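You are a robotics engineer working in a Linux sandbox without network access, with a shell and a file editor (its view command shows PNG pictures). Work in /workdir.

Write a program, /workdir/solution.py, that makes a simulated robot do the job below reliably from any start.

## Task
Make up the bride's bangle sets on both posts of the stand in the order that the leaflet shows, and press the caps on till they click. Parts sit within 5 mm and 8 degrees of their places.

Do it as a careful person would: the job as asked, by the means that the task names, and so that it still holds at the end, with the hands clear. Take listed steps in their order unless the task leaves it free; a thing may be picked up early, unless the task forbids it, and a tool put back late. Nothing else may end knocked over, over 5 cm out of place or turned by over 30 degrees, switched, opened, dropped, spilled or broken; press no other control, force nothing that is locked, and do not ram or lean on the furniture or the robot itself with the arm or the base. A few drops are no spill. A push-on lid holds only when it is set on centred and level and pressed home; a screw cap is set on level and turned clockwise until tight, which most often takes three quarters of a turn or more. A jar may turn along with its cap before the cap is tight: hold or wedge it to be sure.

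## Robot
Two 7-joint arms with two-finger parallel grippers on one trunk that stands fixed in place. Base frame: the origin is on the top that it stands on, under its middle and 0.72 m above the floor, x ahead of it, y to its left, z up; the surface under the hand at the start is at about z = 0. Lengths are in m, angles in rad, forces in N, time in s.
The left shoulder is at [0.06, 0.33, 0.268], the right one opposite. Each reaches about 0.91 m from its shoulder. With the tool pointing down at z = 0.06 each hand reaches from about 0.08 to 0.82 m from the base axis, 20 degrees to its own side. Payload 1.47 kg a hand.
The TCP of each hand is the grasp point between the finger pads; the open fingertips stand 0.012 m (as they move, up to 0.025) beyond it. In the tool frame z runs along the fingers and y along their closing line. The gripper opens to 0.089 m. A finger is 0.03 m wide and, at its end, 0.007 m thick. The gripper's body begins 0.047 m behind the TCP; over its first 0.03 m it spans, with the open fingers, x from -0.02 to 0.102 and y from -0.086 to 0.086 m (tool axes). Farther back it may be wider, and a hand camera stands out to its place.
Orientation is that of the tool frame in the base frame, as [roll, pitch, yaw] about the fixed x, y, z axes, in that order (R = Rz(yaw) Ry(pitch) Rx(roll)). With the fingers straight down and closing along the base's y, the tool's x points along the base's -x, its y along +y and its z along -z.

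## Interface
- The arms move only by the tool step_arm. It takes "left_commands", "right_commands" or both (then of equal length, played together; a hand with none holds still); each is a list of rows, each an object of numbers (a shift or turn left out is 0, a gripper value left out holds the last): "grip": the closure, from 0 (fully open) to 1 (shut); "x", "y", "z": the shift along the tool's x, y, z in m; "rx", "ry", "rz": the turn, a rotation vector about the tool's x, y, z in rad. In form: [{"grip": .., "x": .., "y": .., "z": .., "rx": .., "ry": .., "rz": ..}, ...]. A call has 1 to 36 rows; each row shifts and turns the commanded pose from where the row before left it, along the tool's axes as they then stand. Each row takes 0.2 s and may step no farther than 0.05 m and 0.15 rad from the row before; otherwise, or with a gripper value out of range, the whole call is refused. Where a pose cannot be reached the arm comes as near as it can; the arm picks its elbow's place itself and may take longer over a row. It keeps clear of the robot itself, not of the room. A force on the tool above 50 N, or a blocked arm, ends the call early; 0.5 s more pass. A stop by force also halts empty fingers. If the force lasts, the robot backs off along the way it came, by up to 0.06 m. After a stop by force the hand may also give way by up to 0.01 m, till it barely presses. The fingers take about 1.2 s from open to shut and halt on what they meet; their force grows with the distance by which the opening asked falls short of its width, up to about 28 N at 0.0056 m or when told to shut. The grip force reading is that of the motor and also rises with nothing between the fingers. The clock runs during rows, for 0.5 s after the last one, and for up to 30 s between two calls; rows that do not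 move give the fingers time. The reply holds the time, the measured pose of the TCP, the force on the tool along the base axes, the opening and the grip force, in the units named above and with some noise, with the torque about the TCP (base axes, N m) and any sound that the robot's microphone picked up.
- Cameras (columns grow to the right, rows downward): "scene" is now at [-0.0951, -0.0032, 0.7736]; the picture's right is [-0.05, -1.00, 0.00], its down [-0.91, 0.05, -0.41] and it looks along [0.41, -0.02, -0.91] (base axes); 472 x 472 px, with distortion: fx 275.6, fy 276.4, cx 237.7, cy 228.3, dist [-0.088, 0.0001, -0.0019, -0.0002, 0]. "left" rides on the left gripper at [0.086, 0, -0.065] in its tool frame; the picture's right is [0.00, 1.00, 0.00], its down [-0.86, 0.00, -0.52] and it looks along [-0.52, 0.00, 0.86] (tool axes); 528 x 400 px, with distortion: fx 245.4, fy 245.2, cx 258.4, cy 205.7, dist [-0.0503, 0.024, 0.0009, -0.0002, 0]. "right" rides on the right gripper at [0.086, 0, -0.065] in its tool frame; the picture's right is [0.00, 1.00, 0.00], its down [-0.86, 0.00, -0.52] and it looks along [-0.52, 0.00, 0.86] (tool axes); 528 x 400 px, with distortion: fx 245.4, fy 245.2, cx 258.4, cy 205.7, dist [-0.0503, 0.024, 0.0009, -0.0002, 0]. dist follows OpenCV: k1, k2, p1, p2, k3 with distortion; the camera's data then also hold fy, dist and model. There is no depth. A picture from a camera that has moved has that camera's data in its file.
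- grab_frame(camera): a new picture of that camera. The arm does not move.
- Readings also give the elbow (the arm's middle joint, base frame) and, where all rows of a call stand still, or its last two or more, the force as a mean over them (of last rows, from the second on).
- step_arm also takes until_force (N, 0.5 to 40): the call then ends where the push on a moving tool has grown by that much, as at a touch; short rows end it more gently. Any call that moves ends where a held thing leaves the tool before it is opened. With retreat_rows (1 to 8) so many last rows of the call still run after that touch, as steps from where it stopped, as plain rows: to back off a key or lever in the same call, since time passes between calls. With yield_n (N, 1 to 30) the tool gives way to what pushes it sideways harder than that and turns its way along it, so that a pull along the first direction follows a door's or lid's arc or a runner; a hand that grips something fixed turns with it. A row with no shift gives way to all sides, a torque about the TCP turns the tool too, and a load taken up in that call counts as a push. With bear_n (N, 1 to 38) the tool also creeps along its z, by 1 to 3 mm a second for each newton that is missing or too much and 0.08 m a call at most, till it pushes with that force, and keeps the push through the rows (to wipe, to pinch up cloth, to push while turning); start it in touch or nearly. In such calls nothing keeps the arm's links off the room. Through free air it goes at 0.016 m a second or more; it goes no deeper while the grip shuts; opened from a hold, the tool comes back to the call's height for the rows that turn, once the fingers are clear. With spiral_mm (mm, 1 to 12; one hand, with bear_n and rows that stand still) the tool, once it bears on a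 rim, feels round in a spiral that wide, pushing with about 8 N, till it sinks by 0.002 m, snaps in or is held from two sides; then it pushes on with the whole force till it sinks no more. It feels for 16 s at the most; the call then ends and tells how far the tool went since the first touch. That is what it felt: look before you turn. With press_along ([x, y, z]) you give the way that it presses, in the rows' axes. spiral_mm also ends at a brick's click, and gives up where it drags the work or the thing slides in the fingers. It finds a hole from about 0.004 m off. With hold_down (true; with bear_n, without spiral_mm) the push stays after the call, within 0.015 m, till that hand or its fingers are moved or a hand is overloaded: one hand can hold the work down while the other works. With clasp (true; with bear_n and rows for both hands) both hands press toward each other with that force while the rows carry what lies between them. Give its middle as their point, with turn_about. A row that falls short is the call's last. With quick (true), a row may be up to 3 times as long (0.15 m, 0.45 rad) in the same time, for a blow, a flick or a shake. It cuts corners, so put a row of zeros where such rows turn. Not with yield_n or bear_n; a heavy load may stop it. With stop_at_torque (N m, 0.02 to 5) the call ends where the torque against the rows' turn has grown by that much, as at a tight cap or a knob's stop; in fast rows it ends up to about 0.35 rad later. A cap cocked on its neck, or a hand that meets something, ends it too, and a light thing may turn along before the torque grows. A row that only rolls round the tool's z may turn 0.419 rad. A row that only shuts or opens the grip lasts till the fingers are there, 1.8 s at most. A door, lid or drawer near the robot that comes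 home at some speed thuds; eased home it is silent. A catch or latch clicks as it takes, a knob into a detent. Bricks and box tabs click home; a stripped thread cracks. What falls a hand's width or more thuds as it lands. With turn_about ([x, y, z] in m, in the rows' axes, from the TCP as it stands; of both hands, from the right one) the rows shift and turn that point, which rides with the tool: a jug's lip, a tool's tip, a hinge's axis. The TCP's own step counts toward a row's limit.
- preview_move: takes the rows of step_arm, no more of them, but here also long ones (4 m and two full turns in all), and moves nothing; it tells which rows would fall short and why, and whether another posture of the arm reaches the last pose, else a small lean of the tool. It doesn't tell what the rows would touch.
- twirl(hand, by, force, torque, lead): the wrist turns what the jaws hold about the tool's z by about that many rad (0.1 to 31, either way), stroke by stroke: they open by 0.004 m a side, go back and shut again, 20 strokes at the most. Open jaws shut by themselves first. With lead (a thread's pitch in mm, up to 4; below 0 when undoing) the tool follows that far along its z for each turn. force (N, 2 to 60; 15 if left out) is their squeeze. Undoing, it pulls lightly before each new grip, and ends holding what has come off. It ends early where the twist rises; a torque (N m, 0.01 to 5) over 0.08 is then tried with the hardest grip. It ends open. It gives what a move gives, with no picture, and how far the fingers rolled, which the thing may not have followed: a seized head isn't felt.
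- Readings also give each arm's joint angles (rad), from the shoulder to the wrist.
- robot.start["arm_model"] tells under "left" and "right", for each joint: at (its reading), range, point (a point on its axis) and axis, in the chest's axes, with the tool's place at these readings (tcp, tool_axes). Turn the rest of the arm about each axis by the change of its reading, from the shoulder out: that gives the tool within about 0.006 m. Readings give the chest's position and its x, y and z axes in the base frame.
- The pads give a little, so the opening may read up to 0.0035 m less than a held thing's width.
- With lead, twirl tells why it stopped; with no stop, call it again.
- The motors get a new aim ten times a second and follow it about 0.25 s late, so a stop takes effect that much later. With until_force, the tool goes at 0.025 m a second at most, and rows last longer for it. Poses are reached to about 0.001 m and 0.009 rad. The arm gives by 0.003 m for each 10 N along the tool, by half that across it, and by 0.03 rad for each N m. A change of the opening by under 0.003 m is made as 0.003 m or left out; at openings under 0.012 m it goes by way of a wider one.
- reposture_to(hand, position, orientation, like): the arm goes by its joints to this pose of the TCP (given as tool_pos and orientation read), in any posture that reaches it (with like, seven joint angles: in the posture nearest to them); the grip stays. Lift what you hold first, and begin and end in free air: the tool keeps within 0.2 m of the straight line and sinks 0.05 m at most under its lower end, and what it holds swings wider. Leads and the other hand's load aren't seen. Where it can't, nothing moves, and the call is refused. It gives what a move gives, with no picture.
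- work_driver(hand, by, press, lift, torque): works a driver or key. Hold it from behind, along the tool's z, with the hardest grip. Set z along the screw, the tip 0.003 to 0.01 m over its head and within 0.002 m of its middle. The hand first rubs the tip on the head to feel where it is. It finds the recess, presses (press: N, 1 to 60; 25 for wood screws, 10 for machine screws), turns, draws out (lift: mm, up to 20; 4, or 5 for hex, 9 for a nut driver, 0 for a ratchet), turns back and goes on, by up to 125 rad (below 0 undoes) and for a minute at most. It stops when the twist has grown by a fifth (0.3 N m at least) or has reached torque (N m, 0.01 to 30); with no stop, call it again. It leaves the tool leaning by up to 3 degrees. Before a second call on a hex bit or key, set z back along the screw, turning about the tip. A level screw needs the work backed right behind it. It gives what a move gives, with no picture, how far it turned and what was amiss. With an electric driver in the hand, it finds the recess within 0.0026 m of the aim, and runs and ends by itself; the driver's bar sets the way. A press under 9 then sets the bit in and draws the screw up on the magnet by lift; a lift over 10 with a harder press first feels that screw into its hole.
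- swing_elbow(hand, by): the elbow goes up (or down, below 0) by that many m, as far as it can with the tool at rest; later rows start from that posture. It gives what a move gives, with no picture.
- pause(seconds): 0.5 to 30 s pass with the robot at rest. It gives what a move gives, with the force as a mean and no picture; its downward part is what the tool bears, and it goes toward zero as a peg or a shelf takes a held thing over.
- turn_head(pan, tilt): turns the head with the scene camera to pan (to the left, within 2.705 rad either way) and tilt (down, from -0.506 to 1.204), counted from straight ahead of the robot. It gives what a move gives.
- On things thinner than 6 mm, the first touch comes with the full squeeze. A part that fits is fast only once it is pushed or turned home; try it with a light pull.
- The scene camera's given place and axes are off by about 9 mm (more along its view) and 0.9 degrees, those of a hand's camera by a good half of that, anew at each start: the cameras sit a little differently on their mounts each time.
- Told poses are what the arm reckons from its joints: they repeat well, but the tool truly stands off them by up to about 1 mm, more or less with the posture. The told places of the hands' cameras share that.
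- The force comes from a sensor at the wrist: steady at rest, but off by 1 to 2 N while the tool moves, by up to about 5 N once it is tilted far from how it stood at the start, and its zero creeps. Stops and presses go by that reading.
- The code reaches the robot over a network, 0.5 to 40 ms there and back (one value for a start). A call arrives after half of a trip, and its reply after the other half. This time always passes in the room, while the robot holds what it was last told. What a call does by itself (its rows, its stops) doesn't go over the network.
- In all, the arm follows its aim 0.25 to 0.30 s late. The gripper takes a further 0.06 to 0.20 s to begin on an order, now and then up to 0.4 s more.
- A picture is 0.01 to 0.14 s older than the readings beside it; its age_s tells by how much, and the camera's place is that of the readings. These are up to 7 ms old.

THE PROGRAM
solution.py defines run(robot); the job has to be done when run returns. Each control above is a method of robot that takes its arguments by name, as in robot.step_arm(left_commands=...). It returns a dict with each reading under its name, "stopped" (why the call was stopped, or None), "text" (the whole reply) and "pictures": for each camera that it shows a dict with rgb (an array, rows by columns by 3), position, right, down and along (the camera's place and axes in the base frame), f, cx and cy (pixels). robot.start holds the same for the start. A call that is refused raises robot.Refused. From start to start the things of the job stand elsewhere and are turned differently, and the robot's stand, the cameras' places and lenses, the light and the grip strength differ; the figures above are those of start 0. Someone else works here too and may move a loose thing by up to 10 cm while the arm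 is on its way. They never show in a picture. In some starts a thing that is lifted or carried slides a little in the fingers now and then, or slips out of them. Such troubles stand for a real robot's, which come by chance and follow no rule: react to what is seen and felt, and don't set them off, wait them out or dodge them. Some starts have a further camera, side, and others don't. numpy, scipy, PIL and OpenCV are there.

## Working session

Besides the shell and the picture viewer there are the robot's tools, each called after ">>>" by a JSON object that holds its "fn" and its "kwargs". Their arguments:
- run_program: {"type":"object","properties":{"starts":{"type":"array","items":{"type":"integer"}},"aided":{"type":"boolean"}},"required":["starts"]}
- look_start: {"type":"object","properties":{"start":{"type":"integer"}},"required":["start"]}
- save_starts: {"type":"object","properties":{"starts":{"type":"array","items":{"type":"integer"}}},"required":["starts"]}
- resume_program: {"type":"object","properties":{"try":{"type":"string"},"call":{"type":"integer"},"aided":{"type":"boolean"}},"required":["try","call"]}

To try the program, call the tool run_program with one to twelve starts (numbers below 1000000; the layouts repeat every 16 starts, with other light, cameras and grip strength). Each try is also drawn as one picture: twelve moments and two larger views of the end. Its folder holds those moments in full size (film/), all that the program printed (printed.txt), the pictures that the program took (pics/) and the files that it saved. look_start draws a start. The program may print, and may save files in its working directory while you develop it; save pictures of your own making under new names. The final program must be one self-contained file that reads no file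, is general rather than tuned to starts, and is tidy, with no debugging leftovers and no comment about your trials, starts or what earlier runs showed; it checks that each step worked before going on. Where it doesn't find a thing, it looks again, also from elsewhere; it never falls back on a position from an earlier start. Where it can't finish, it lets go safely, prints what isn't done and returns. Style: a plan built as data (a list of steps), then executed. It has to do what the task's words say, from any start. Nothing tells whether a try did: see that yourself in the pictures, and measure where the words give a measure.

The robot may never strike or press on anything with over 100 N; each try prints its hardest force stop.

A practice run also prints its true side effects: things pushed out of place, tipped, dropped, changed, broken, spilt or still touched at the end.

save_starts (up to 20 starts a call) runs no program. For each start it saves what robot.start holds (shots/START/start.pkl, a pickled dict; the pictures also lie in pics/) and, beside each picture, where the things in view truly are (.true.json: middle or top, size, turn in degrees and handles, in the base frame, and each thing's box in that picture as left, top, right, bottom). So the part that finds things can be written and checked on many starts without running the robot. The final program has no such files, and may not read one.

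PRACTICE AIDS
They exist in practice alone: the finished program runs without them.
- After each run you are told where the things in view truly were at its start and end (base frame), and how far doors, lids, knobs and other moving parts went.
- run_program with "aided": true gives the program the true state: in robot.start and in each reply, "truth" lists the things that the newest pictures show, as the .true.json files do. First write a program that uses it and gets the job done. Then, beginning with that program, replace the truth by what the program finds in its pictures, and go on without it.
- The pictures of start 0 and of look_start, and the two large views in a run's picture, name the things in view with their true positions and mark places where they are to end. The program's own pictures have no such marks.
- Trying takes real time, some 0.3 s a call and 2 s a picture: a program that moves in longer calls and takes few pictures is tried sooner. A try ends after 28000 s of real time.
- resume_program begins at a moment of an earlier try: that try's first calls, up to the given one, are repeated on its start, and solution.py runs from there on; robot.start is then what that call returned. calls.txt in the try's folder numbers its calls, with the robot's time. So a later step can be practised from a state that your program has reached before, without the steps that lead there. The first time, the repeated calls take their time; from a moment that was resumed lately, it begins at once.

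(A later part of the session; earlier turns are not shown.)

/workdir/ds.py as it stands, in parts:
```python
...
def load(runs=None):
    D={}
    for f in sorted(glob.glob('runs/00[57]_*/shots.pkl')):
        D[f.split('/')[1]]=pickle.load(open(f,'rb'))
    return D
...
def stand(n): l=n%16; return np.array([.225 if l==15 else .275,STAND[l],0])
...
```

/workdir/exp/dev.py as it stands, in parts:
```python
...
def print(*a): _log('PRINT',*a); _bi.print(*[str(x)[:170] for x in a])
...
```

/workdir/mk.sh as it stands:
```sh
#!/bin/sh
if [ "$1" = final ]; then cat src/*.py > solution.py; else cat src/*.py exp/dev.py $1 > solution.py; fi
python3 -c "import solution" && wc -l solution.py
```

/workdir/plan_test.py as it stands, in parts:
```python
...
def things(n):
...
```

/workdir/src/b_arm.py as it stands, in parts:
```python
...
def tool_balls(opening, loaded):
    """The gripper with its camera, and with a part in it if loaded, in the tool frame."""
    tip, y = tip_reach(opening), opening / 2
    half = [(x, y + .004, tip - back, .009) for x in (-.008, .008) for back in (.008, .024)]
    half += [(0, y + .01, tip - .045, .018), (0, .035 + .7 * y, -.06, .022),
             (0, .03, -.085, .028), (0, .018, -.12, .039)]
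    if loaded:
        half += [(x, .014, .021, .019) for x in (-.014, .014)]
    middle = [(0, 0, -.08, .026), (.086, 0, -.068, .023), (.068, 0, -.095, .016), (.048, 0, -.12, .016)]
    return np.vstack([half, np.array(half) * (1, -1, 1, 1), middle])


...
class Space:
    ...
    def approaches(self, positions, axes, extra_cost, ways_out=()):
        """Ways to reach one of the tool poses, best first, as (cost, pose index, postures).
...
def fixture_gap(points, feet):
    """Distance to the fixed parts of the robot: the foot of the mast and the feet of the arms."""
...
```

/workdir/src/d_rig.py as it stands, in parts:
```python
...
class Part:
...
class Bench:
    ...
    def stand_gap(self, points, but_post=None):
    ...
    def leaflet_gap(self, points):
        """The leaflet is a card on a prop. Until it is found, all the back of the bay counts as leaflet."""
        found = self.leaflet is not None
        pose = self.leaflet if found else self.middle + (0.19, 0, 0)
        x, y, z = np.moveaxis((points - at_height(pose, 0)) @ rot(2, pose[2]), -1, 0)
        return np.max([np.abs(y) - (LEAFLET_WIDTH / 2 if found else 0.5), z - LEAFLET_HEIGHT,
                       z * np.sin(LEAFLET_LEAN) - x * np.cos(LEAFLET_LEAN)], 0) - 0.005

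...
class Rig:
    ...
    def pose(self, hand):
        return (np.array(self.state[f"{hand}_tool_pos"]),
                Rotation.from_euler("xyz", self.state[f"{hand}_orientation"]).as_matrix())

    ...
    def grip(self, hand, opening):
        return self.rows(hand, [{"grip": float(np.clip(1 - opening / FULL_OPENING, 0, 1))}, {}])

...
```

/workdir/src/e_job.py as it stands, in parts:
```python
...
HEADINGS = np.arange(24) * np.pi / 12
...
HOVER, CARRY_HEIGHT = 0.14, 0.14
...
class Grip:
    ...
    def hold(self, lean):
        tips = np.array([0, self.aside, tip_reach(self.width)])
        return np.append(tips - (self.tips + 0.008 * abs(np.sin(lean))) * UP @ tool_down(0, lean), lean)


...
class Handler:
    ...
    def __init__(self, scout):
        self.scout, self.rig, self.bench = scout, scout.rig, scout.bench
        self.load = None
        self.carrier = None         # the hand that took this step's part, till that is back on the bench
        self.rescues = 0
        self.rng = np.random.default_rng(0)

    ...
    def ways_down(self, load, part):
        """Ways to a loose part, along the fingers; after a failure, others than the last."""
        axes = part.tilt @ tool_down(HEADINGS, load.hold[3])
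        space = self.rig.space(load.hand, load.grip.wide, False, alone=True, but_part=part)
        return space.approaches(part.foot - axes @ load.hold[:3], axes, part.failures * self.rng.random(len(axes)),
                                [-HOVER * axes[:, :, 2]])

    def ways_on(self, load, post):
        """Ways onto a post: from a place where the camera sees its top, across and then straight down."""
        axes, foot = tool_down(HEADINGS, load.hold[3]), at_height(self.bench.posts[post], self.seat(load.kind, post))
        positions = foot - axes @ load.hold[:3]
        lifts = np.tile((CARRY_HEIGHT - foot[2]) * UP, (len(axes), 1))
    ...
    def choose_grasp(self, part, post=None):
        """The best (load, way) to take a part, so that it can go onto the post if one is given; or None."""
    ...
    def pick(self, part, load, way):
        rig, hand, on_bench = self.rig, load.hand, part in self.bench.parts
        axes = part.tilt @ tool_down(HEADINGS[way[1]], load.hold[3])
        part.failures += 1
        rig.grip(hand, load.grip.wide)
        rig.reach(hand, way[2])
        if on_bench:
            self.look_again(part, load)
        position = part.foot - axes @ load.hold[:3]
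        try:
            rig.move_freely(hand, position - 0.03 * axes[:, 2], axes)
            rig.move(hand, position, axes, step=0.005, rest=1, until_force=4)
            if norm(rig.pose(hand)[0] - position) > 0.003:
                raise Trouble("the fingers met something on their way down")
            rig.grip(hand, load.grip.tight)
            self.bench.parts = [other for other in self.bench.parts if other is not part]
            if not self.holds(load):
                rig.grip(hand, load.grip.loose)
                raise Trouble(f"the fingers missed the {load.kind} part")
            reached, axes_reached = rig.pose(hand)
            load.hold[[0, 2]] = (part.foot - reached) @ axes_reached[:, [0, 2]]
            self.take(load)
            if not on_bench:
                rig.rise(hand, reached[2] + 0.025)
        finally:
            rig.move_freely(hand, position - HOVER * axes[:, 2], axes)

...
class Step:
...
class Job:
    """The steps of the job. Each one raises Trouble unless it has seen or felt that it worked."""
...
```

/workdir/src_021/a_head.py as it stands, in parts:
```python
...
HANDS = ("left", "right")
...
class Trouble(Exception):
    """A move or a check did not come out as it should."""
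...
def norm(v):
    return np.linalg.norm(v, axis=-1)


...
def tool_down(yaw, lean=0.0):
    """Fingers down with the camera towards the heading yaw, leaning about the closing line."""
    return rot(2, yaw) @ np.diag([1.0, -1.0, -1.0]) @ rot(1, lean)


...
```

```bash
cd /workdir && sed -n 420,700p src/e_job.py
```

```text
                    rig.move_freely(load.hand, at_height(self.bench.posts[post], z) - axes @ hold[:3], axes, rest=1)
                return axes
        self.set_down()
        raise Trouble("the part has to be taken anew")

    def held_pose(self):
        return held_pose(self.rig.pose(self.load.hand), self.load.hold)

    def put_on(self, post):
        """Lower the held part onto the post and let go of it, but only once it has gone down."""
        rig, load = self.rig, self.load
        axes = self.line_up(post)
        seat = self.seat(load.kind, post)
        position = at_height(self.bench.posts[post], seat) - axes @ load.hold[:3]
        try:
            if load.kind == "cap":
                rig.move(load.hand, position, axes, step=0.002, until_force=3)
                self.check_grip()
                rig.press(load.hand, 9)
                if self.held_pose()[0][2] > seat + 0.007:
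                    rig.press(load.hand, 12, spiral_mm=3)
                if self.held_pose()[0][2] < seat + 0.007:
                    self.press_till_click(load.hand)
            else:
                rig.move(load.hand, position, axes, step=0.004, until_force=6, yield_n=2)
            self.check_grip()
            if self.held_pose()[0][2] > seat + 0.007 and not rig.clicked:
                raise Trouble(f"the {load.kind} part does not go down")
            self.let_go()
        finally:
            rig.rise(load.hand)

    def press_till_click(self, hand):
        for force in (19, 28, 38, 38):
            if not self.rig.clicked:
                self.rig.press(hand, force)

    def push_down(self, hand, post, opening, height, till_click=False):
        """Push on what is on a post with the fingertips, from the given height on; returns how low they got."""
        rig = self.rig
        headings, leans = grid(HEADINGS, (0, -0.2, 0.2)).reshape(-1, 2).T
        axes = tool_down(headings, leans)
        positions = at_height(self.bench.posts[post], height) - tip_reach(opening) * axes[:, :, 2]
        lifts = np.tile((0.15 - height) * UP, (len(axes), 1))
        ways = rig.space(hand, opening, alone=True, but_post=post).approaches(positions, axes, 20 * abs(leans), [lifts])
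        if not ways:
            raise Trouble("the post is out of reach")
        _, k, track = ways[0]
        rig.grip(hand, opening)
        rig.reach(hand, track)
        try:
            rig.move(hand, positions[k], axes[k], step=0.004, until_force=6, yield_n=3)
            if till_click:
                self.press_till_click(hand)
            return rig.pose(hand)[0][2] - positions[k, 2] + height
        finally:
            rig.rise(hand)


# ---------------------------------------------------------------- the plan

@dataclass
class Step:
    title: str
    action: Callable
    arguments: tuple = ()
    tries: int = 3


class Job:
    """The steps of the job. Each one raises Trouble unless it has seen or felt that it worked."""

    def __init__(self, robot):
        self.bench = Bench()
        self.rig = Rig(robot, self.bench)
        self.scout = Scout(self.rig)
        self.handler = Handler(self.scout)
        self.order = []

    def plan(self):
        posts = list(enumerate(("right", "left")))
        return [Step("find the stand", self.scout.find_stand),
                Step("calibrate the hand cameras", self.scout.calibrate_cameras),
                Step("read the leaflet", self.read_leaflet),
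                Step("find the parts", self.find_parts),
                *(Step(f"thread bangle {layer + 1} onto the {side} post", self.thread, (layer, post), tries=10)
                  for layer in range(LAYERS) for post, side in posts),
                *(Step(f"press a cap onto the {side} post", self.cap, (post,), tries=10) for post, side in posts)]

    def ending(self):
        return [Step("put down what is held", self.put_down), Step("take the hands clear", self.clear_hands)]

    def read_leaflet(self):
        self.order = self.scout.read_leaflet()
        print("The leaflet shows, from the bottom up:", ", ".join(self.order))

    def find_parts(self):
        if not self.scout.search(2 * (self.order + ["cap"])):
            print("Not all parts are in sight yet; they will be looked for again in their turn.")

    def thread(self, layer, post):
        self.add(self.order[layer], post, self.bangle_is_on)

    def cap(self, post):
        self.add("cap", post, self.cap_is_on)

    def add(self, kind, post, is_on):
        """Put a part on a post. One that left the fingers in an earlier try is first looked for at the stand."""
        handler = self.handler
        astray = handler.carrier and not handler.load
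        if not astray or handler.rescue(kind, self.bench.posts.mean(0), post) or not is_on(post):
            handler.bring(kind, post)
            if not is_on(post):
                raise Trouble(f"the {kind} part is not on the post")
        self.bench.stacks[post].append(kind)
        handler.carrier = None

    def bangle_is_on(self, post):
        """Whether the next bangle is on the post; one that has caught on its way down is pushed on."""
        bench, hand = self.bench, self.handler.carrier
        top = bench.stack_top(post) + HEIGHT[self.order[len(bench.stacks[post])]]
        view = self.scout.look_at_stack(hand, post)
        excess = stack_height(view, bench.posts[post]) - min(top, POST_SHOULDER)
        if excess > 0.008:
            lowest = max(top, DEEPEST)
            if self.handler.push_down(hand, post, 2 * BANGLE_INNER + 0.002, lowest) > lowest + 0.004:
                raise Trouble("the bangle sticks on the post")
        return excess > -0.007

    def cap_is_on(self, post):
        """Whether a cap is on the post; one that has not clicked yet is pressed till it does."""
        hand = self.handler.carrier
        view = self.scout.look_at_stack(hand, post)
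        if fit_post(view, self.bench.posts[post], 0.003)[2] != "cap":
            return False
        if not self.rig.clicked:
            self.handler.push_down(hand, post, 0.0, POST_TOP + HEIGHT["cap"], till_click=True)
        if not self.rig.clicked:
            raise Trouble("the cap has not clicked")
        return True

    def put_down(self):
        if self.handler.load:
            self.handler.check_grip()
            self.handler.set_down()

    def clear_hands(self):
        for hand in HANDS:
            self.rig.rise(hand, 0.24)


def execute(plan):
    """Carry out the steps in turn, each with its tries; returns those that are not done."""
    for number, step in enumerate(plan):
        for _ in range(step.tries):
            try:
                step.action(*step.arguments)
                break
            except Trouble as trouble:
                print(f"{step.title}: {trouble}")
        else:
            return plan[number:]
    return []


def run(robot):
    job = Job(robot)
    undone = execute(job.plan()) + execute(job.ending())
    print("Not done: " + "; ".join(step.title for step in undone) if undone else "Both bangle sets are made up.")
```

```bash
cd /workdir && cat src/d_rig.py
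```

```text
# ---------------------------------------------------------------- what is known of the bench

@dataclass(eq=False)
class Part:
    votes: Counter                  # for its kind; a better view has more of them
    foot: np.ndarray                # middle of its underside
    tilt: np.ndarray = field(default_factory=lambda: np.eye(3))
    failures: int = 0

    @property
    def kind(self):
        return self.votes.most_common(1)[0][0]


class Bench:
    """The stand, the leaflet and the loose parts as last seen, and the room that is left to the arms."""

    # The arms stay in a bay round the stand, and above whatever stands on the next bench.
    BEHIND, TO_THE_RIGHT, TO_THE_LEFT = 0.44, 0.585, 0.53

    def __init__(self):
        self.middle = None          # where the stand was first seen
        self.posts = None           # the two posts' axes on the bench top
        self.leaflet = None         # (x, y, yaw) of the middle of its lower edge
        self.parts = []
        self.stacks = ([], [])

    def stand_pose(self):
        along = self.posts[1] - self.posts[0]
        return self.posts.mean(0), np.arctan2(-along[0], along[1])

    def stack_top(self, post):
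        return PLATE_TOP + sum(HEIGHT[kind] for kind in self.stacks[post] if kind != "cap")

    def gap(self, points, but_part=None, but_post=None):
        """Distance from the points to the room and the things in it, but for the one worked on."""
        if self.middle is None:
            return points[..., 2] - LEAFLET_HEIGHT
        local = points - self.middle
        gaps = [self.BEHIND - local[..., 0], local[..., 1] + self.TO_THE_RIGHT,
                box_gap(local, np.array([0, self.TO_THE_LEFT + 1, 0]), (1, 1, 0.085)),
                box_gap(local, np.array([0.5, self.TO_THE_LEFT + 1.09, 0]), (0.3, 1, 0.27)),
                self.leaflet_gap(points), self.stand_gap(points, but_post)]
        low = points[..., 2] < 0.1
        parts_gap = np.ones(low.shape)
        for part in self.parts:
            if part is not but_part:
                gap = column_gap(points[low], part.foot, BANGLE_OUTER, part.foot[2] + HEIGHT[part.kind])
                parts_gap[low] = np.minimum(parts_gap[low], gap + 0.01)
        return np.min(gaps + [parts_gap], 0)

    def stand_gap(self, points, but_post=None):
        middle, yaw = self.stand_pose()
        gaps = [box_gap(points, middle, (*PLATE_HALF, PLATE_TOP - SAFE_GAP), yaw)]
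        for post in {0, 1} - {but_post}:
            top = 0.125 if "cap" in self.stacks[post] else self.stack_top(post) - SAFE_GAP
            gaps += [column_gap(points, self.posts[post], POST_RADIUS, 0.11),
                     column_gap(points, self.posts[post], BANGLE_OUTER, top)]
        return np.min(gaps, 0)

    def leaflet_gap(self, points):
        """The leaflet is a card on a prop. Until it is found, all the back of the bay counts as leaflet."""
        found = self.leaflet is not None
        pose = self.leaflet if found else self.middle + (0.19, 0, 0)
        x, y, z = np.moveaxis((points - at_height(pose, 0)) @ rot(2, pose[2]), -1, 0)
        return np.max([np.abs(y) - (LEAFLET_WIDTH / 2 if found else 0.5), z - LEAFLET_HEIGHT,
                       z * np.sin(LEAFLET_LEAN) - x * np.cos(LEAFLET_LEAN)], 0) - 0.005

    def cells(self, pitch):
        """Points all over the bay's bench top."""
        x, y, _ = self.middle
        return grid(np.arange(-0.04, x + self.BEHIND - 0.02, pitch),
                    np.arange(y - self.TO_THE_RIGHT + 0.02, y + self.TO_THE_LEFT + 0.06, pitch), 0.0).reshape(-1, 3)

    def note(self, seen, overlooked):
        """Take in the parts that a picture shows; forget those that it would show, had they stayed."""
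        for part in seen:
            known = min(self.parts, key=lambda other: norm(other.foot - part.foot), default=None)
            if known is None or norm(known.foot - part.foot) > 0.03:
                self.parts.append(part)
                continue
            known.votes = part.votes + known.votes if norm(known.foot - part.foot) < 0.012 else part.votes
            known.foot = part.foot
            overlooked = [other for other in overlooked if other is not known]
        self.parts = [part for part in self.parts if part not in overlooked]


# ---------------------------------------------------------------- moving the robot

FULL_OPENING = 0.089


class Rig:
    """The robot's controls, put in terms of poses in the base frame and of clear routes."""

    def __init__(self, robot, bench):
        self.robot, self.bench, self.state = robot, bench, robot.start
        self.arms = {hand: Arm(robot.start, hand) for hand in HANDS}
        self.feet = [at_height(arm.shoulder, 0) for arm in self.arms.values()]
        self.loaded = dict.fromkeys(HANDS, False)
        self.mounts = {}            # of the hand cameras that are calibrated
        self.shunned = {hand: [] for hand in HANDS}     # postures that the robot would not go to
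        self.clicked = False        # whether a cap was heard to snap home

    def call(self, control, **arguments):
        """Run one control; returns why it was stopped, or None."""
        try:
            self.state = getattr(self.robot, control)(**arguments)
        except self.robot.Refused as refusal:
            raise Trouble(f"{control} was refused: {refusal}") from None
        self.clicked |= any(sound in str(self.state.get("heard")) for sound in ("snap", "click"))
        return self.state["stopped"]

    def pose(self, hand):
        return (np.array(self.state[f"{hand}_tool_pos"]),
                Rotation.from_euler("xyz", self.state[f"{hand}_orientation"]).as_matrix())

    def joints(self, hand):
        return np.array(self.state[f"{hand}_joint angles"])

    def opening(self, hand):
        return self.state[f"{hand}_grip_width"]

    def force(self, hand):
        return np.array(self.state.get(f"{hand}_mean force", self.state[f"{hand}_force"]))

    def rows(self, hand, rows, **options):
        return self.call("step_arm", **{f"{hand}_commands": rows}, **options)

    def grip(self, hand, opening):
        return self.rows(hand, [{"grip": float(np.clip(1 - opening / FULL_OPENING, 0, 1))}, {}])

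    def move(self, hand, position, axes=None, step=0.03, rest=0, **options):
        """Go straight to a pose, then stand still for some rows; returns why it was stopped, or None."""
        start, R = self.pose(hand)
        turn = np.zeros(3) if axes is None else Rotation.from_matrix(R.T @ axes).as_rotvec()
        count = int(np.clip(np.ceil(max(norm(position - start) / step, norm(turn) / 0.1)), 1, 36 - rest))
        rows = []
        for _ in range(count):
            values = np.concatenate([R.T @ (position - start), turn]) / count
            rows.append(dict(zip(("x", "y", "z", "rx", "ry", "rz"), values.tolist())))
            R = R @ spin(turn / count)
        return self.rows(hand, rows + [{}] * rest, **options)

    def press(self, hand, force, **options):
        self.rows(hand, [{}] * 10, bear_n=force, press_along=(-UP @ self.pose(hand)[1]).tolist(), **options)

    def move_freely(self, hand, position, axes=None, **options):
        """A straight move that has to arrive."""
        stopped = self.move(hand, position, axes, **options)
        if not stopped and norm(self.pose(hand)[0] - position) > 0.004:
            stopped = self.move(hand, position, axes, **options)
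        if stopped or norm(self.pose(hand)[0] - position) > 0.004:
            raise Trouble(stopped or "the arm fell short")

    def rise(self, hand, z=0.165):
        """Go straight up to at least that height."""
        position = self.pose(hand)[0]
        if position[2] < z:
            self.move_freely(hand, at_height(position, z))

    def space(self, hand, opening=None, loaded=None, alone=False, **worked_on):
        """The space that an arm moves in; alone counts only the other arm's shoulder, as when that is parked."""
        opening = self.opening(hand) if opening is None else opening
        gripper = tool_balls(opening, self.loaded[hand] if loaded is None else loaded)
        other = other_hand(hand)
        posture = np.zeros(7) if alone else self.joints(other)
        centres, radii, link = self.arms[other].balls(posture[None], tool_balls(FULL_OPENING, False))
        counted = link <= (2 if alone else 7)
        return Space(self.arms[hand], self.joints(hand), self.feet, gripper,
                     lambda points: self.bench.gap(points, **worked_on), (centres[0, counted], radii[counted]),
                     self.shunned[hand])

    def travel(self, hand, goal):
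        """Take the arm through free air to a posture."""
        route = self.space(hand).route(self.joints(hand), goal)
        if route is None:
            self.shunned[hand].append(goal)
            raise Trouble(f"no clear route for the {hand} arm")
        for posture in route:
            self.reposture(hand, posture)

    def reposture(self, hand, posture, splits=2):
        """Go straight by the joints; a way that the robot refuses is tried again in halves."""
        frames = self.arms[hand].frames(posture[None])
        (position,), (axes,) = frames[-1]
        try:
            stopped = self.call("reposture_to", hand=hand, position=position.tolist(), like=posture.tolist(),
                                orientation=Rotation.from_matrix(axes).as_euler("xyz").tolist())
        except Trouble:
            self.shunned[hand].append(posture)
            if not splits:
                raise
            self.reposture(hand, (self.joints(hand) + posture) / 2, splits - 1)
            return self.reposture(hand, posture, splits - 1)
        if stopped:
            raise Trouble(stopped)
        reached = self.arms[hand].frames(self.joints(hand)[None])
        if max(norm(a[0] - b[0])[0] for a, b in zip(frames, reached)) > 0.04:
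            self.shunned[hand].append(posture)
            raise Trouble(f"the {hand} arm took another posture")

    def reach(self, hand, track):
        """Go to where a track of postures begins, with the other arm out of its way."""
        self.make_room(hand, track)
        self.travel(hand, track[0])
        self.rows(hand, [{}])

    def best_way(self, hands, positions, axes, extra_cost=0.0):
        """The easiest (hand, pose index, postures) to one of the tool poses; None if all are out of reach."""
        extra_cost = extra_cost + np.zeros(len(axes))
        ways = [(cost, hand, index, track) for hand in hands
                for cost, index, track in self.space(hand, alone=True).approaches(positions, axes, extra_cost)[:1]]
        return min(ways, key=lambda way: way[0])[1:] if ways else None

    def make_room(self, hand, postures):
        """Park the other arm, if need be, away from these postures and from the way through them."""
        corners = np.vstack([self.joints(hand), postures])
        sweep = np.vstack([np.linspace(a, b, 2 + int(np.abs(b - a).max() / 0.3))
                           for a, b in zip(corners, corners[1:])])
        gripper = tool_balls(FULL_OPENING, False)
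        centres, radii, _ = self.arms[hand].balls(sweep, gripper)
        swept = centres.reshape(-1, 3), np.tile(radii, len(sweep))
        other = other_hand(hand)
        arm, space = self.arms[other], self.space(other)

        def room_left(posture, balls=swept):
            centres, radii, _ = arm.balls(posture[None], gripper)
            return min(balls_gap(centres[0, 3:], radii[3:], *balls), 0.15)

        now, at_outset = room_left(self.joints(other)), room_left(self.joints(other), (centres[0], radii))
        if now > np.clip(at_outset - 0.003, 0.045, 0.07):
            return
        headings, reaches = grid(np.arange(-1.6, 1.7, 0.4), (0.24, 0.36)).reshape(-1, 2).T
        positions = at_height(arm.shoulder, 0.38) + rot(2, headings)[:, :, 0] * reaches[:, None]
        parks = space.approaches(positions, tool_down(headings), 0.3 * np.abs(headings))
        for _, _, (posture,) in sorted(parks, key=lambda park: park[0] - 60 * room_left(park[2][0]))[:4]:
            if room_left(posture) > now + 0.005 and space.route(self.joints(other), posture):
                return self.travel(other, posture)

    def look(self, camera):
        picture = self.robot.grab_frame(camera=camera)["pictures"][camera]
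        return View(picture, self.mounts.get(camera, np.zeros(6)))

    def unblocked(self, eye, points, spare=0.0):
        """Whether parts at the points can be seen from the eye: steeply enough and past all that stands fixed."""
        shares = np.linspace(0, 0.7, 15)[:, None]
        rays = points + shares[..., None] * (eye - points)
        gaps = np.min([self.bench.stand_gap(rays), self.bench.leaflet_gap(rays), fixture_gap(rays, self.feet)], 0)
        steep = norm((eye - points)[:, :2]) + 2 * spare < min(1.2 * eye[2], 0.38)
        return steep & (gaps > (0.012 + spare) * (1 - shares)).all(0)

    def in_sight(self, view, points, spare=0.0):
        """Whether parts at the points show whole, with some room to spare, in a picture just taken."""
        outlines = points[:, None] + (0.035 + spare) * spokes(UP, 8)
        clear = self.unblocked(view.eye, points, spare) & view.frames(outlines).all(1)
        rays, lengths = unit(points - view.eye), norm(points - view.eye)[:, None]
        for hand, arm in self.arms.items():
            (centres,), radii, _ = arm.balls(self.joints(hand)[None], tool_balls(self.opening(hand), False))
            along = rays @ (centres - view.eye).T
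            aside = np.sqrt(np.maximum(norm(centres - view.eye) ** 2 - along ** 2, 0))
            clear &= ((along < 0.04) | (aside > radii + (0.02 + spare) * along / lengths)).all(1)
        return clear


def other_hand(hand):
    return HANDS[1 - HANDS.index(hand)]
```

```bash
cd /workdir && cat plan_test.py t39.py exp/dev.py ends.py; ls exp runs | head -80
```

```text
from ds import *
import json,sys,time,glob
from multiprocessing import Pool
lib(globals())
def things(n):
    T=[]
    for m in (n,n+16):
      for f in glob.glob(f'shots/{m}/pics/*.true.json'):
        j=json.load(open(f)); j=j if isinstance(j,list) else j.get('things',j)
        T+=j
    P=[]
    for t in T:
        if t['name'] in('kara bangle','lac bangle','pearl bangle','post cap') and all(norm(p.foot[:2]-t['centre'][:2])>.02 for p in P):
            P.append(Part(Counter({dict(k='gold',l='red',p='pearl')[t['name'][0]] if 'cap' not in t['name'] else 'cap':1}),at_height(t['centre'],0)))
    lf=[t for t in T if t['name']=='leaflet' and abs(t['centre'][1]-stand(n)[1])<.3]
    return P,(np.array([lf[0]['centre'][0]-.097,lf[0]['centre'][1],np.radians(lf[0]['yaw']+90)]) if lf else stand(n)+(.24,0,0))
EXTRA={2:[(.096,-.432)],6:[(.095,-.436)],11:[(.126,.513)]}
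def one(n):
    class R: start=pickle.load(open(f'shots/{n}/start.pkl','rb'))
    job=Job(R); rig=job.rig; b=job.bench; H=job.handler; rig.state=dict(rig.state)
    b.middle=stand(n); b.posts=b.middle+np.array([[0,-.058,0],[0,.058,0]]); b.parts,b.leaflet=things(n)
    for e in EXTRA.get(n,[]):
        if all(norm(p.foot[:2]-e)>.02 for p in b.parts): b.parts.append(Part(Counter(red=1),at_height(e,0)))
    rig.mounts=dict.fromkeys(['right'] if n in(7,9,15) else HANDS,0); out=[]; N=[0]
    def setq(h,q):
        N[0]+=1; rig.state[h+'_joint angles']=q; (p,),(A,)=rig.arms[h].tool(q[None]); rig.state[h+'_tool_pos']=p; rig.state[h+'_orientation']=Rotation.from_matrix(A).as_euler('xyz')
    rig.reposture=setq; rig.rows=lambda *a,**k:None; rig.look=lambda h:None; job.scout.sight_post=lambda *a:True
    t0=time.time(); k0=len(b.parts)
    for k,p in enumerate(list(b.parts)):
        post=k%2
        for t in range(8):
            g=H.choose_grasp(p,post)
            if not g: out.append(f'NOGRASP {p.kind} {p.foot[:2]} relay={bool(H.choose_grasp(p))}'); break
            load,way=g; h=load.hand; p.failures+=1; st='pick'
            try:
                rig.loaded[h]=False; rig.state[h+'_grip_width']=load.grip.wide; rig.reach(h,way[2])
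                g2=rig.space(h,but_part=p).gap(way[2]).min()
                if way[0]>2 or abs(load.hold[3])>.3 or g2<.003: out.append(f'({p.foot[0]:.2f},{p.foot[1]:.2f}) {h[0]} {load.hold[3]} c{way[0]:.1f} g{g2*1e3:.0f}'+(str(way[2][[0,-1]]) if way[0]>3 else ''))
                rig.loaded[h]=True; rig.state[h+'_grip_width']=load.grip.width; st='carry'
                w=H.ways_on(load,post)[0]; rig.reach(h,w[2]); rig.loaded[h]=False; st='look'; job.scout.look_at_stack(h,post); b.parts.remove(p); break
            except Trouble as e: out.append(f'TROUBLE {st} {p.foot[:2]} {str(e)[-10:]}')
    return f'{n}: {k0} parts {N[0]} moves {time.time()-t0:.0f}s '+'; '.join(out)
if __name__=='__main__':
    for r in Pool(2).map(one,[int(a) for a in sys.argv[1:]] or range(16)): print(r)
from ds import *
import re
lib(globals())
np.set_printoptions(precision=4)
S=load2('033_start25017')[-10:]
L=[l for l in open('runs/033_start25017/log.txt') if 'call step_arm stopped' in l][-10:]
for s,l in zip(S,L):
    p=np.array(eval(re.findall(r'array\((\[[^]]*\])\)',l)[-1])); R=Rotation.from_euler('xyz',s['state']['right_orientation']).as_matrix()
    rim=(np.array([.274,-.458,.1])+.031*spokes(UP,180)-p)@R; i=norm(rim[:,:2]).argmin(); B=tool_balls(.05,False)
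    print(p,rim[i],'radial %.4f'%norm(rim[i,:2]),'model gap %.4f'%(norm(rim[:,None]-B[:,:3])-B[:,3]).min(), 'foot %.3f'%(fixture_gap(p+B[:,:3]@R.T,[np.array([.06,-.33,0])])-B[:,3]).min())


# ======== development wrapper
import pickle as _pk,time as _tm,traceback as _tb,builtins as _bi
np.set_printoptions(precision=4,suppress=True,linewidth=200)
_shots=[];_J=[];_t0=_tm.time();_f=[]
def _log(*a):
    _bi.print('%6.1f %4.0f'%(_J[0].state['time_s'] if _J else 0,_tm.time()-_t0),*a,file=_f[0],flush=True)
def print(*a): _log('PRINT',*a); _bi.print(*[str(x)[:170] for x in a])
def _wrap(owner,name,fmt):
    g=owner if isinstance(owner,dict) else None; f=g[name] if g else getattr(owner,name)
    def w(*a,**k):
        r=f(*a,**k); s=fmt(r,*a,**k)
        if s is not None: _log(name,*s)
        return r
    if g: g[name]=w
    else: setattr(owner,name,w)
def _look(self,camera):
    r=self.robot.grab_frame(camera=camera);p=dict(r['pictures'][camera]);who=[f.name for f in _tb.extract_stack()[:-1] if f.name!='w'][-3:]
    v=View(p,self.mounts.get(camera,np.zeros(6)));p.pop('rgb');b=self.bench
    _shots.append(dict(tag=who,hand=camera,pic=p,truth=r.get('truth'),mount=self.mounts.get(camera),posts=b.posts,leaflet=b.leaflet,stacks=[list(s) for s in b.stacks],state={k:v for k,v in self.state.items() if k not in('pictures','truth','text')}));_log('look',len(_shots)-1,camera,who[-2:]);return v
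Rig.look=_look
G=globals()
_wrap(Rig,'__init__',lambda r,s,*a:_J.append(s))
_wrap(Rig,'call',lambda r,s,c,**k:(c,r,s.state.get('heard'),[s.force(h) for h in HANDS],[s.opening(h) for h in HANDS],[s.pose(h)[0] for h in HANDS]) if r or s.state.get('heard') else None)
_wrap(Rig,'move',lambda r,s,h,p,*a,**k:(h,'off',((s.pose(h)[0]-p)@s.pose(h)[1]*1e3).round(1),'F',s.force(h)) if 'until_force' in k else None)
_wrap(G,'spot_posts',lambda r,v:(r[0],None if r[1] is None else r[1].mean(0)))
_wrap(G,'calibrate',lambda r,*a:(r[0]*1e3,r[1].ravel()))
_wrap(G,'fit_leaflet',lambda r,*a:r)
_wrap(G,'stack_height',lambda r,*a:('%.3f'%r,[round(_J[0].bench.stack_top(p),3) for p in(0,1)]))
_wrap(G,'fit_held',lambda r,v,k,t,h:(k,'%.2f'%r[1],((r[0]-h)*1e3).round(1)))
_wrap(G,'fit_post',lambda r,v,n,sp:(int(norm(_J[0].bench.posts-n).argmin()),r[2],'%.2f'%r[0],r[1][:2],((r[1]-n)*1e3).round(1)[:2]))
_wrap(Scout,'look_for_parts',lambda r,s,h,*a:(dict(Counter(p.kind for p in s.bench.parts)),len(s.doubtful)))
_wrap(Handler,'choose_grasp',lambda r,s,p,post=None:(p.kind,p.foot,post,r and (r[0].hand,r[0].grip.aside,float(r[0].hold[3]),round(float(r[1][0]),1))))
_run=run
def run(robot):
    _f.append(open('log.txt','w'))
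    try: _run(robot)
    finally: _pk.dump(_shots,open('shots.pkl','wb'))

_rep=Rig.reposture
def _rep2(s,h,q,*a):
    q0=s.joints(h)
    try: return _rep(s,h,q,*a)
    except Trouble as t: _log('REPOSTURE',h,a,q0.round(2),q.round(2),s.joints(h).round(2),s.joints(other_hand(h)).round(2),t); raise
Rig.reposture=_rep2
_wrap(G,'fit_stray',lambda r,v,k,p,P:(k,len(v),r and ((r.foot+HEIGHT[k]/2*r.tilt[:,2]-P.mean(0)).round(3),round(np.degrees(np.arccos(r.tilt[2,2]))))))
_trav=Rig.travel
def _trav2(s,h,q):
    try: return _trav(s,h,q)
    except Trouble as t:
        if 'no clear' in str(t): _pk.dump(dict(h=h,q=q,state={k:v for k,v in s.state.items() if k not in('pictures','truth','text')},loaded=s.loaded,bench={k:([(p.kind,p.foot) for p in v] if k=='parts' else v) for k,v in vars(s.bench).items()}),open('noroute%d.pkl'%s.state['time_s'],'wb'))
        raise
Rig.travel=_trav2
_call0=Rig.call
def _call1(s,control,**k):
    h=k.get('hand'); q0=h and s.joints(h); sp=h and s.space(h)
    r=_call0(s,control,**k)
    odd=[l for l in s.state['text'].split('\n') if not l.startswith(('left_','right_','time_s','chest','head pan','stops so'))]
    if any('leant' in l for l in odd): print('LEANT',control,odd,[s.joints(x).round(2) for x in HANDS])
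    elif odd: _log('TEXT',odd)
    if control=='reposture_to':
        a=s.arms[h]; q1=s.joints(h); d=max(norm(u[0]-v[0])[0] for u,v in zip(a.frames(np.array([k['like']])),a.frames(q1[None])))
        _log('HOP',h,'%.0f %.0f'%(d*1e3,sp.gap(np.linspace(q0,q1,12)).min()*1e3),q1.round(2))
    return r
Rig.call=_call1
import sys,glob,cv2,json,numpy as np
from ds import *
lib(globals())
ims=[]
for d in sorted(glob.glob(f'runs/{sys.argv[1]}_start*'),key=num):
    F=sorted(glob.glob(d+'/pics/*.png'),key=lambda f:int(f.split('/')[-1].split('_')[0])); im=cv2.imread(F[-1])[60:330,90:440].copy()
    cv2.putText(im,str(num(d)),(4,16),0,.6,(0,0,0),2); ims.append(im)
sheet(ims,4,'v/s.jpg')
exp:
blk.py
caps.py
dev.py
drops.py
e1.py
e2.py
e3.py
e4.py
e5.py
e6.py
go.py
inject.py
kin.py
lib.py
rep.py
selfc.py
selfd.py
selfe.py

runs:
002_start1
003_start14
004_start4
005_start15
005_start2
006_start4
007_start18
007_start23
007_start25
007_start30
007_start31
008_start15
010_start15
010_start4
010_start46
010_start9
011_start15
011_start4
011_start46
011_start9
012_start46
013_start1
013_start11
013_start6
013_start9
014_start100
014_start101
014_start103
014_start106
014_start110
014_start111
014_start96
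014_start97
014_start98
014_start99
015_start12
015_start13
015_start8
015_start9
016_start12
016_start8
016_start9
017_start8
018_start112
018_start114
018_start116
018_start118
018_start119
018_start120
018_start121
018_start122
018_start123
018_start124
018_start125
018_start127
019_start3
019_start7
020_start7
021_start10802
```

```bash
cd /workdir && rm -rf src_033 && cp -r src src_033 && python3 - <<'E'
import re
def sub(f,a,b):
    s=open(f).read(); assert s.count(a)==1,(f,a,s.count(a)); open(f,'w').write(s.replace(a,b))
sub('src/b_arm.py',"""             (0, .03, -.085, .028), (0, .018, -.12, .039)]
""","""             (0, .03, -.085, .028), (0, .018, -.12, .039)]
    half += [(.03 * np.cos(angle), .03 * np.sin(angle), -.086, .014) for angle in np.radians((15, 45, 135, 165))]
""")
sub('src/e_job.py',"""        self.rescues = 0
""","""        self.blocked = []           # (part's foot, tool axes) of the ways down on which the hand met something
        self.rescues = 0
""")
sub('src/e_job.py','''        axes = part.tilt @ tool_down(HEADINGS, load.hold[3])
        space = self.rig.space(load.hand, load.grip.wide, False, alone=True, but_part=part)
        return space.approaches(part.foot - axes @ load.hold[:3], axes, part.failures * self.rng.random(len(axes)),
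                                [-HOVER * axes[:, :, 2]])
''','''        axes = part.tilt @ tool_down(HEADINGS, load.hold[3])
        cost = part.failures * self.rng.random(len(axes))
        for foot, tried in self.blocked:
            if norm(foot - part.foot) < 0.005:
                cost[(axes[:, :, 2] @ tried[:, 2] > 0.985) & (abs(axes[:, :, 1] @ tried[:, 1]) > 0.9)] = np.inf
        space = self.rig.space(load.hand, load.grip.wide, False, alone=True, but_part=part)
        ways = space.approaches(part.foot - axes @ load.hold[:3], axes, cost, [-HOVER * axes[:, :, 2]])
        return [way for way in ways if np.isfinite(way[0])]
''')
sub('src/e_job.py','''            if norm(rig.pose(hand)[0] - position) > 0.003:
                raise Trouble("the fingers met something on their way down")
''','''            if norm(rig.pose(hand)[0] - position) > 0.003:
                self.blocked.append((part.foot, axes))
                raise Trouble("the hand met something on its way down")
''')
E
./mk.sh && cat ds.py && nproc && time python3 plan_test.py 2>&1 | cut -c1-400
```

```text
1663 solution.py
import pickle,glob,numpy as np,cv2
from sheet import sheet
def load(runs=None):
    D={}
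    for f in sorted(glob.glob('runs/00[57]_*/shots.pkl')):
        D[f.split('/')[1]]=pickle.load(open(f,'rb'))
    return D
def bgr(s): return np.ascontiguousarray(s['pic']['rgb'][:,:,::-1])
def lib(g):
    exec(compile(''.join(open(f).read() for f in sorted(glob.glob('src/*.py'))),'sol','exec'),g)
STAND={0:-.015,1:-.015,2:-.015,3:-.015,13:-.015,4:-.115,5:-.115,6:-.115,8:-.115,12:-.115,10:.085,11:.085,14:.085,7:-.615,9:-.515,15:-.465}
def stand(n): l=n%16; return np.array([.225 if l==15 else .275,STAND[l],0])
def num(k): return int(k.split('start')[1])
np.set_printoptions(precision=2,suppress=True,linewidth=170)
def crop(g,view,kind,foot,axis=None,size=260,text='',pad=1.5,draw=True):
    axis=g['UP'] if axis is None else axis
    out=g['spokes'](axis,40); P=[]
    for r,h,side in g['rims'](kind):
        p=foot+h*axis+r*out; f=((view.eye-p)*out).sum(-1)*side>=0; P.append(view.project(p[f]))
    P=np.vstack(P); c=(P.min(0)+P.max(0))/2; w=(P.max(0)-P.min(0)).max()*pad; z=size/w
    M=np.array([[z,0,size/2-c[0]*z],[0,z,size/2-c[1]*z]])
    im=cv2.warpAffine(view.rgb[:,:,::-1].astype(np.uint8),M,(size,size),flags=cv2.INTER_CUBIC)
    if draw:
      for p in P: cv2.circle(im,tuple(np.round((M[:,:2]@p+M[:,2])*16).astype(int).tolist()),12,(255,255,0),-1,cv2.LINE_AA,4)
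    cv2.putText(im,text,(2,12),0,.42,(0,0,0),3);cv2.putText(im,text,(2,12),0,.42,(255,255,255),1); return im
def load2(run):
    S=pickle.load(open(f'runs/{run}/shots.pkl','rb')); F=[f for f in sorted(glob.glob(f'runs/{run}/pics/*.png'),key=lambda f:int(f.split('/')[-1].split('_')[0])) if not f.split('/')[-1].startswith('000')]
    assert len(F)==len(S),(len(F),len(S))
    for s,f in zip(S,F): s['pic']['rgb']=cv2.imread(f)[:,:,::-1]; s['file']=f
    return S
2
0: 13 parts 56 moves 9s 
1: 14 parts 55 moves 11s (0.17,0.17) r 0.0 c2.1 g17; (0.01,0.22) l -0.4 c1.2 g32
2: 14 parts 53 moves 9s (0.10,-0.43) r -0.55 c2.5 g13
3: 14 parts 54 moves 9s (0.01,0.18) l -0.2 c2.0 g47; (0.11,-0.20) l -0.4 c0.6 g30
4: 14 parts 57 moves 7s 
5: 14 parts 57 moves 9s (0.18,-0.19) l -0.2 c3.6 g6[[ 1.37  0.47 -0.14  1.58  0.2   1.25  0.64]
 [ 1.39  0.61 -0.1   1.79  0.25  0.91  0.6 ]]
6: 14 parts 54 moves 8s (0.10,-0.44) r -0.4 c1.4 g32
7: 14 parts 45 moves 7s (0.48,-0.99) r -0.4 c0.9 g32
8: 14 parts 56 moves 8s 
9: 14 parts 45 moves 7s (0.11,-0.23) r -0.4 c1.5 g32; (0.16,-0.46) r 0.2 c2.2 g31
10: 14 parts 51 moves 9s (0.06,-0.20) l -0.4 c1.5 g23
11: 14 parts 59 moves 10s (0.02,-0.10) r 0.0 c5.5 g6[[ 2.7  -1.24 -0.83  2.84 -0.78  1.45 -2.24]
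 [ 2.8  -0.99 -1.44  2.98 -1.33  1.02 -2.1 ]]
12: 14 parts 55 moves 10s (0.02,0.20) l -0.4 c1.2 g32; (0.06,-0.44) r -0.4 c1.5 g32
13: 14 parts 56 moves 8s (0.12,0.04) l 0.0 c3.0 g9; (0.13,-0.44) r -0.4 c1.1 g27
14: 14 parts 53 moves 8s (0.10,0.01) l -0.2 c2.6 g11
15: 14 parts 45 moves 7s (0.06,-0.10) r -0.4 c2.3 g19; (0.04,-0.44) r -0.4 c1.4 g32; (0.07,-0.21) r -0.4 c1.3 g33
real	1m9.180s
user	2m15.196s
sys	0m1.166s
```

```bash
cd /workdir && cat > cover.py <<'E'
from plan_test import *
def cov(n):
    class R: start=pickle.load(open(f'shots/{n}/start.pkl','rb'))
    job=Job(R); rig=job.rig; b=job.bench; H=job.handler; rig.state=dict(rig.state)
    b.middle=stand(n); b.posts=b.middle+np.array([[0,-.058,0],[0,.058,0]]); allp,b.leaflet=things(n)
    rig.mounts=dict.fromkeys(['right'] if n in(7,9,15) else HANDS,0)
    rng=np.random.default_rng(n); res=Counter(); bad=[]
    mode=sys.argv[1]
    for k in range(24):
        if mode=='cap':
            b.stacks=(['gold','red','pearl','green','red','gold'],)*2; P=[p for p in allp if p.kind=='cap']
        else:
            b.stacks=([],[]); P=list(allp)
        if not P: break
        p=P[rng.integers(len(P))]; others=[o for o in P if o is not p]
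        for _ in range(200):
            a=rng.uniform(0,6.28); f=p.foot+rng.uniform(.04,.1)*np.array([np.cos(a),np.sin(a),0]); b.parts=others
            if b.stand_gap(f[None])[0]>.036 and fixture_gap(f[None],rig.feet)[0]>.036 and b.leaflet_gap(f[None])[0]>.03 and f[0]>-.02 and all(norm(o.foot-f)>.067 for o in others): break
        else: continue
        q=Part(Counter({p.kind:1}),f); b.parts=others+[q]
        r='direct' if H.choose_grasp(q,k%2) else 'relay' if H.choose_grasp(q) else 'none'
        res[r]+=1
        if r=='none': bad.append(f[:2].round(3).tolist())
    return f'{n} stand {stand(n)[:2]} {dict(res)} {bad}'
if __name__=='__main__':
    for r in Pool(2).map(cov,range(16)): print(r)
E
time python3 cover.py cap; time python3 cover.py all
```

```text
0 stand [ 0.28 -0.01] {'direct': 24} []
1 stand [ 0.28 -0.01] {'direct': 24} []
2 stand [ 0.28 -0.01] {'direct': 24} []
3 stand [ 0.28 -0.01] {'direct': 24} []
4 stand [ 0.28 -0.12] {'direct': 24} []
5 stand [ 0.28 -0.12] {'direct': 24} []
6 stand [ 0.28 -0.12] {'direct': 24} []
7 stand [ 0.28 -0.61] {'direct': 24} []
8 stand [ 0.28 -0.12] {'direct': 24} []
9 stand [ 0.28 -0.52] {'direct': 24} []
10 stand [0.28 0.09] {'direct': 24} []
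11 stand [0.28 0.09] {'direct': 24} []
12 stand [ 0.28 -0.12] {'direct': 24} []
13 stand [ 0.28 -0.01] {'direct': 24} []
14 stand [0.28 0.09] {'direct': 24} []
15 stand [ 0.23 -0.47] {'direct': 24} []
0 stand [ 0.28 -0.01] {'direct': 24} []
1 stand [ 0.28 -0.01] {'direct': 24} []
2 stand [ 0.28 -0.01] {'direct': 24} []
3 stand [ 0.28 -0.01] {'direct': 24} []
4 stand [ 0.28 -0.12] {'direct': 24} []
5 stand [ 0.28 -0.12] {'direct': 24} []
6 stand [ 0.28 -0.12] {'direct': 24} []
7 stand [ 0.28 -0.61] {'direct': 23, 'relay': 1} []
8 stand [ 0.28 -0.12] {'direct': 24} []
9 stand [ 0.28 -0.52] {'direct': 24} []
10 stand [0.28 0.09] {'direct': 24} []
11 stand [0.28 0.09] {'direct': 24} []
12 stand [ 0.28 -0.12] {'direct': 24} []
13 stand [ 0.28 -0.01] {'direct': 24} []
14 stand [0.28 0.09] {'direct': 24} []
15 stand [ 0.23 -0.47] {'direct': 24} []
real	0m52.003s
user	1m36.965s
sys	0m2.730s

real	1m12.987s
user	2m17.141s
sys	0m3.463s
```

>>> {"fn": "run_program", "kwargs": {"starts": [25017]}}

```text
start 25017: the program ran to its end; ended at 411 s after 316 calls; force stops 0; side effects: none; picture: runs/034_start25017/film.png
truly, at the start (base frame, m): kara bangle middle [0.229, -0.317, 0.008], turned -50.0 degrees; kara bangle middle [0.171, -0.577, 0.008], turned 97.0 degrees; lac bangle middle [0.109, -0.846, 0.006], turned 32.0 degrees; lac bangle middle [0.34, -0.113, 0.006], turned 24.0 degrees; lac bangle middle [0.251, -0.678, 0.006], turned 168.0 degrees; lac bangle middle [0.106, -0.225, 0.006], turned 48.0 degrees; pearl bangle middle [0.06, -0.629, 0.006], turned 133.0 degrees; pearl bangle middle [0.355, -0.212, 0.006], turned 159.0 degrees; lac bangle middle [0.264, -0.956, 0.006], turned 166.0 degrees; lac bangle middle [0.141, -0.07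, 0.006], turned 96.0 degrees; kara bangle middle [0.385, -0.402, 0.008], turned -80.0 degrees; kara bangle middle [0.409, -0.644, 0.008], turned -56.0 degrees; post cap middle [0.155, -0.457, 0.013], turned -42.0 degrees; post cap middle [0.341, -0.773, 0.013], turned 101.0 degrees; candle middle [0.385, 0.045, 0.039], turned 180.0 degrees; candle middle [0.445, 0.045, 0.039], turned 180.0 degrees
truly, at the end (base frame, m): kara bangle middle [0.275, -0.458, 0.092], turned -95.0 degrees; kara bangle middle [0.275, -0.573, 0.028], turned -171.0 degrees; lac bangle middle [0.275, -0.574, 0.042], turned 45.0 degrees; lac bangle middle [0.274, -0.458, 0.042], turned -49.0 degrees; lac bangle middle [0.275, -0.575, 0.054], turned -165.0 degrees; lac bangle middle [0.275, -0.458, 0.054], turned 2.0 degrees; pearl bangle middle [0.275, -0.574, 0.066], turned -167.0 degrees; pearl bangle middle [0.275, -0.458, 0.066], turned 83.0 degrees; lac bangle middle [0.275, -0.574, 0.078], turned -180.0 degrees; lac bangle middle [0.274, -0.457, 0.078], turned 84.0 degrees; kara bangle middle [0.275, -0.458, 0.028], turned -107.0 degrees; kara bangle middle [0.274, -0.574, 0.092], turned -56.0 degrees; post cap middle [0.275, -0.573, 0.116], turned 168.0 degrees; post cap middle [0.275, -0.457, 0.116], turned 176.0 degrees; bridal bangle stand middle [0.275, -0.515, 0.057], turned -90.0 degrees; leaflet middle [0.613, -0.578, 0.133], turned -93.0 degrees
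The leaflet shows, from the bottom up: gold, red, green, pearl, red, gold
Both bangle sets are made up.
```

```bash
cd /workdir && grep -n "choose_grasp cap\|PRINT\|LEANT\|heard\|snap" runs/034_start25017/log.txt | cut -c1-220 | tail -20; grep -n "choose_grasp cap" runs/033_start25017/log.txt | head -5 | cut -c1-200; grep -n "PRINT" runs/033_start25017/log.txt | head -5| cut -c1-200; sed -n 285,330p runs/033_start25017/calls.txt | cut -c1-160
```

```text
42:  32.1   30 PRINT The leaflet shows, from the bottom up: gold, red, green, pearl, red, gold
385: 349.2  403 choose_grasp cap [ 0.1562 -0.4568  0.    ] 0 ('right', 0.0, 0.2, 2.2)
407: 376.4  469 call step_arm None snap [array([0.3, 0.2, 0.6]), array([-3.66,  9.66, 16.81])] [0.0889, 0.0215] [array([0.2996, 0.3302, 0.3798]), array([ 0.2701, -0.5733,  0.1393])]
408: 376.4  469 TEXT ["right joints allow a turn about the tool's z of: [4.887, -2.967]", 'heard: snap']
417: 381.4  477 choose_grasp cap [ 0.3402 -0.773   0.    ] 1 ('right', 0.0, 0.0, 0.1)
439: 405.2  530 call step_arm None snap [array([0.28, 0.36, 0.85]), array([-7.08,  7.11, 17.64])] [0.0889, 0.0215] [array([0.2996, 0.3302, 0.3798]), array([ 0.2749, -0.4577,  0.1405])]
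440: 405.2  530 TEXT ["right joints allow a turn about the tool's z of: [5.061, -2.967]", 'heard: snap']
450: 411.3  541 PRINT Both bangle sets are made up.
386: 345.1  409 choose_grasp cap [ 0.1563 -0.4572  0.    ] 0 ('right', 0.0, 0.2, 2.2)
399: 359.5  422 choose_grasp cap [ 0.3407 -0.7728  0.    ] 0 ('right', 0.0, 0.0, 0.2)
444: 402.1  513 choose_grasp cap [ 0.1849 -0.3944  0.    ] 1 ('right', 0.0, 0.4, 3.8)
456: 412.9  527 choose_grasp cap [ 0.1841 -0.3949  0.    ] 1 ('right', 0.0, 0.4, 3.9)
468: 420.7  539 choose_grasp cap [ 0.184  -0.3949  0.    ] 1 ('right', 0.0, 0.4, 4.8)
42:  32.4   36 PRINT The leaflet shows, from the bottom up: gold, red, green, pearl, red, gold
398: 359.5  421 PRINT press a cap onto the right post: the fingers missed the cap part
455: 412.9  526 PRINT press a cap onto the left post: the fingers met something on their way down
467: 420.7  538 PRINT press a cap onto the left post: the fingers met something on their way down
479: 428.4  550 PRINT press a cap onto the left post: the fingers met something on their way down
285 364.4 s grab_frame
286 366.0 s step_arm
287 367.9 s step_arm
288 369.6 s step_arm
289 371.2 s step_arm
290 373.0 s reposture_to
291 373.8 s step_arm
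292 373.8 s grab_frame
293 375.2 s step_arm
294 376.1 s step_arm
295 377.2 s step_arm
296 379.7 s step_arm
297 382.3 s step_arm
298 384.2 s step_arm
299 385.0 s step_arm
300 385.7 s step_arm
301 386.6 s reposture_to
302 387.4 s step_arm
303 387.4 s grab_frame
304 391.1 s reposture_to
305 391.8 s step_arm
306 391.8 s grab_frame
307 394.9 s reposture_to
308 396.7 s reposture_to
309 398.2 s step_arm
310 398.2 s grab_frame
311 401.3 s reposture_to
312 402.1 s step_arm
313 402.1 s grab_frame
314 403.8 s step_arm
315 407.4 s reposture_to
316 408.1 s step_arm
317 408.1 s grab_frame
318 409.6 s step_arm
319 411.4 s step_arm
320 412.9 s step_arm
321 414.2 s step_arm
322 415.0 s reposture_to
323 415.7 s step_arm
324 415.8 s grab_frame
325 417.4 s step_arm
326 419.2 s step_arm
327 420.7 s step_arm
328 422.1 s step_arm
329 422.9 s reposture_to
330 423.6 s step_arm
```

```bash
cd /workdir && python3 - <<'E'
import pickle,numpy as np
S=pickle.load(open('runs/033_start25017/shots.pkl','rb')); s=S[-1]
open('exp/res.py','w').write(f'''
def _plan(self):
    b=self.bench; b.posts=np.array({s['posts'].tolist()}); b.middle=b.posts.mean(0); b.leaflet=np.array({np.asarray(s['leaflet']).tolist()})
    b.stacks=tuple({s['stacks']}); self.rig.mounts['right']=np.array({s['mount'].tolist()}); self.order=b.stacks[1][:6]
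    return [Step("press a cap onto the left post", self.cap, (1,), tries=10)]
Job.plan=_plan
''')
E
cat exp/res.py; ./mk.sh exp/res.py
```

```text
def _plan(self):
    b=self.bench; b.posts=np.array([[0.2745673682805684, -0.5722858403149563, 0.0], [0.27567466750102587, -0.45626998917707084, 0.0]]); b.middle=b.posts.mean(0); b.leaflet=np.array([0.5211964256451811, -0.5743695804202743, -0.0580128])
    b.stacks=tuple([['gold', 'red', 'green', 'pearl', 'red', 'gold', 'cap'], ['gold', 'red', 'green', 'pearl', 'red', 'gold']]); self.rig.mounts['right']=np.array([-0.003138818714502622, 0.0026030110691378384, 0.016177900101387716, -0.0007992103538992166, -0.0008585538652788218, 8.370337049902151e-05]); self.order=b.stacks[1][:6]
    return [Step("press a cap onto the left post", self.cap, (1,), tries=10)]
Job.plan=_plan
1669 solution.py
```

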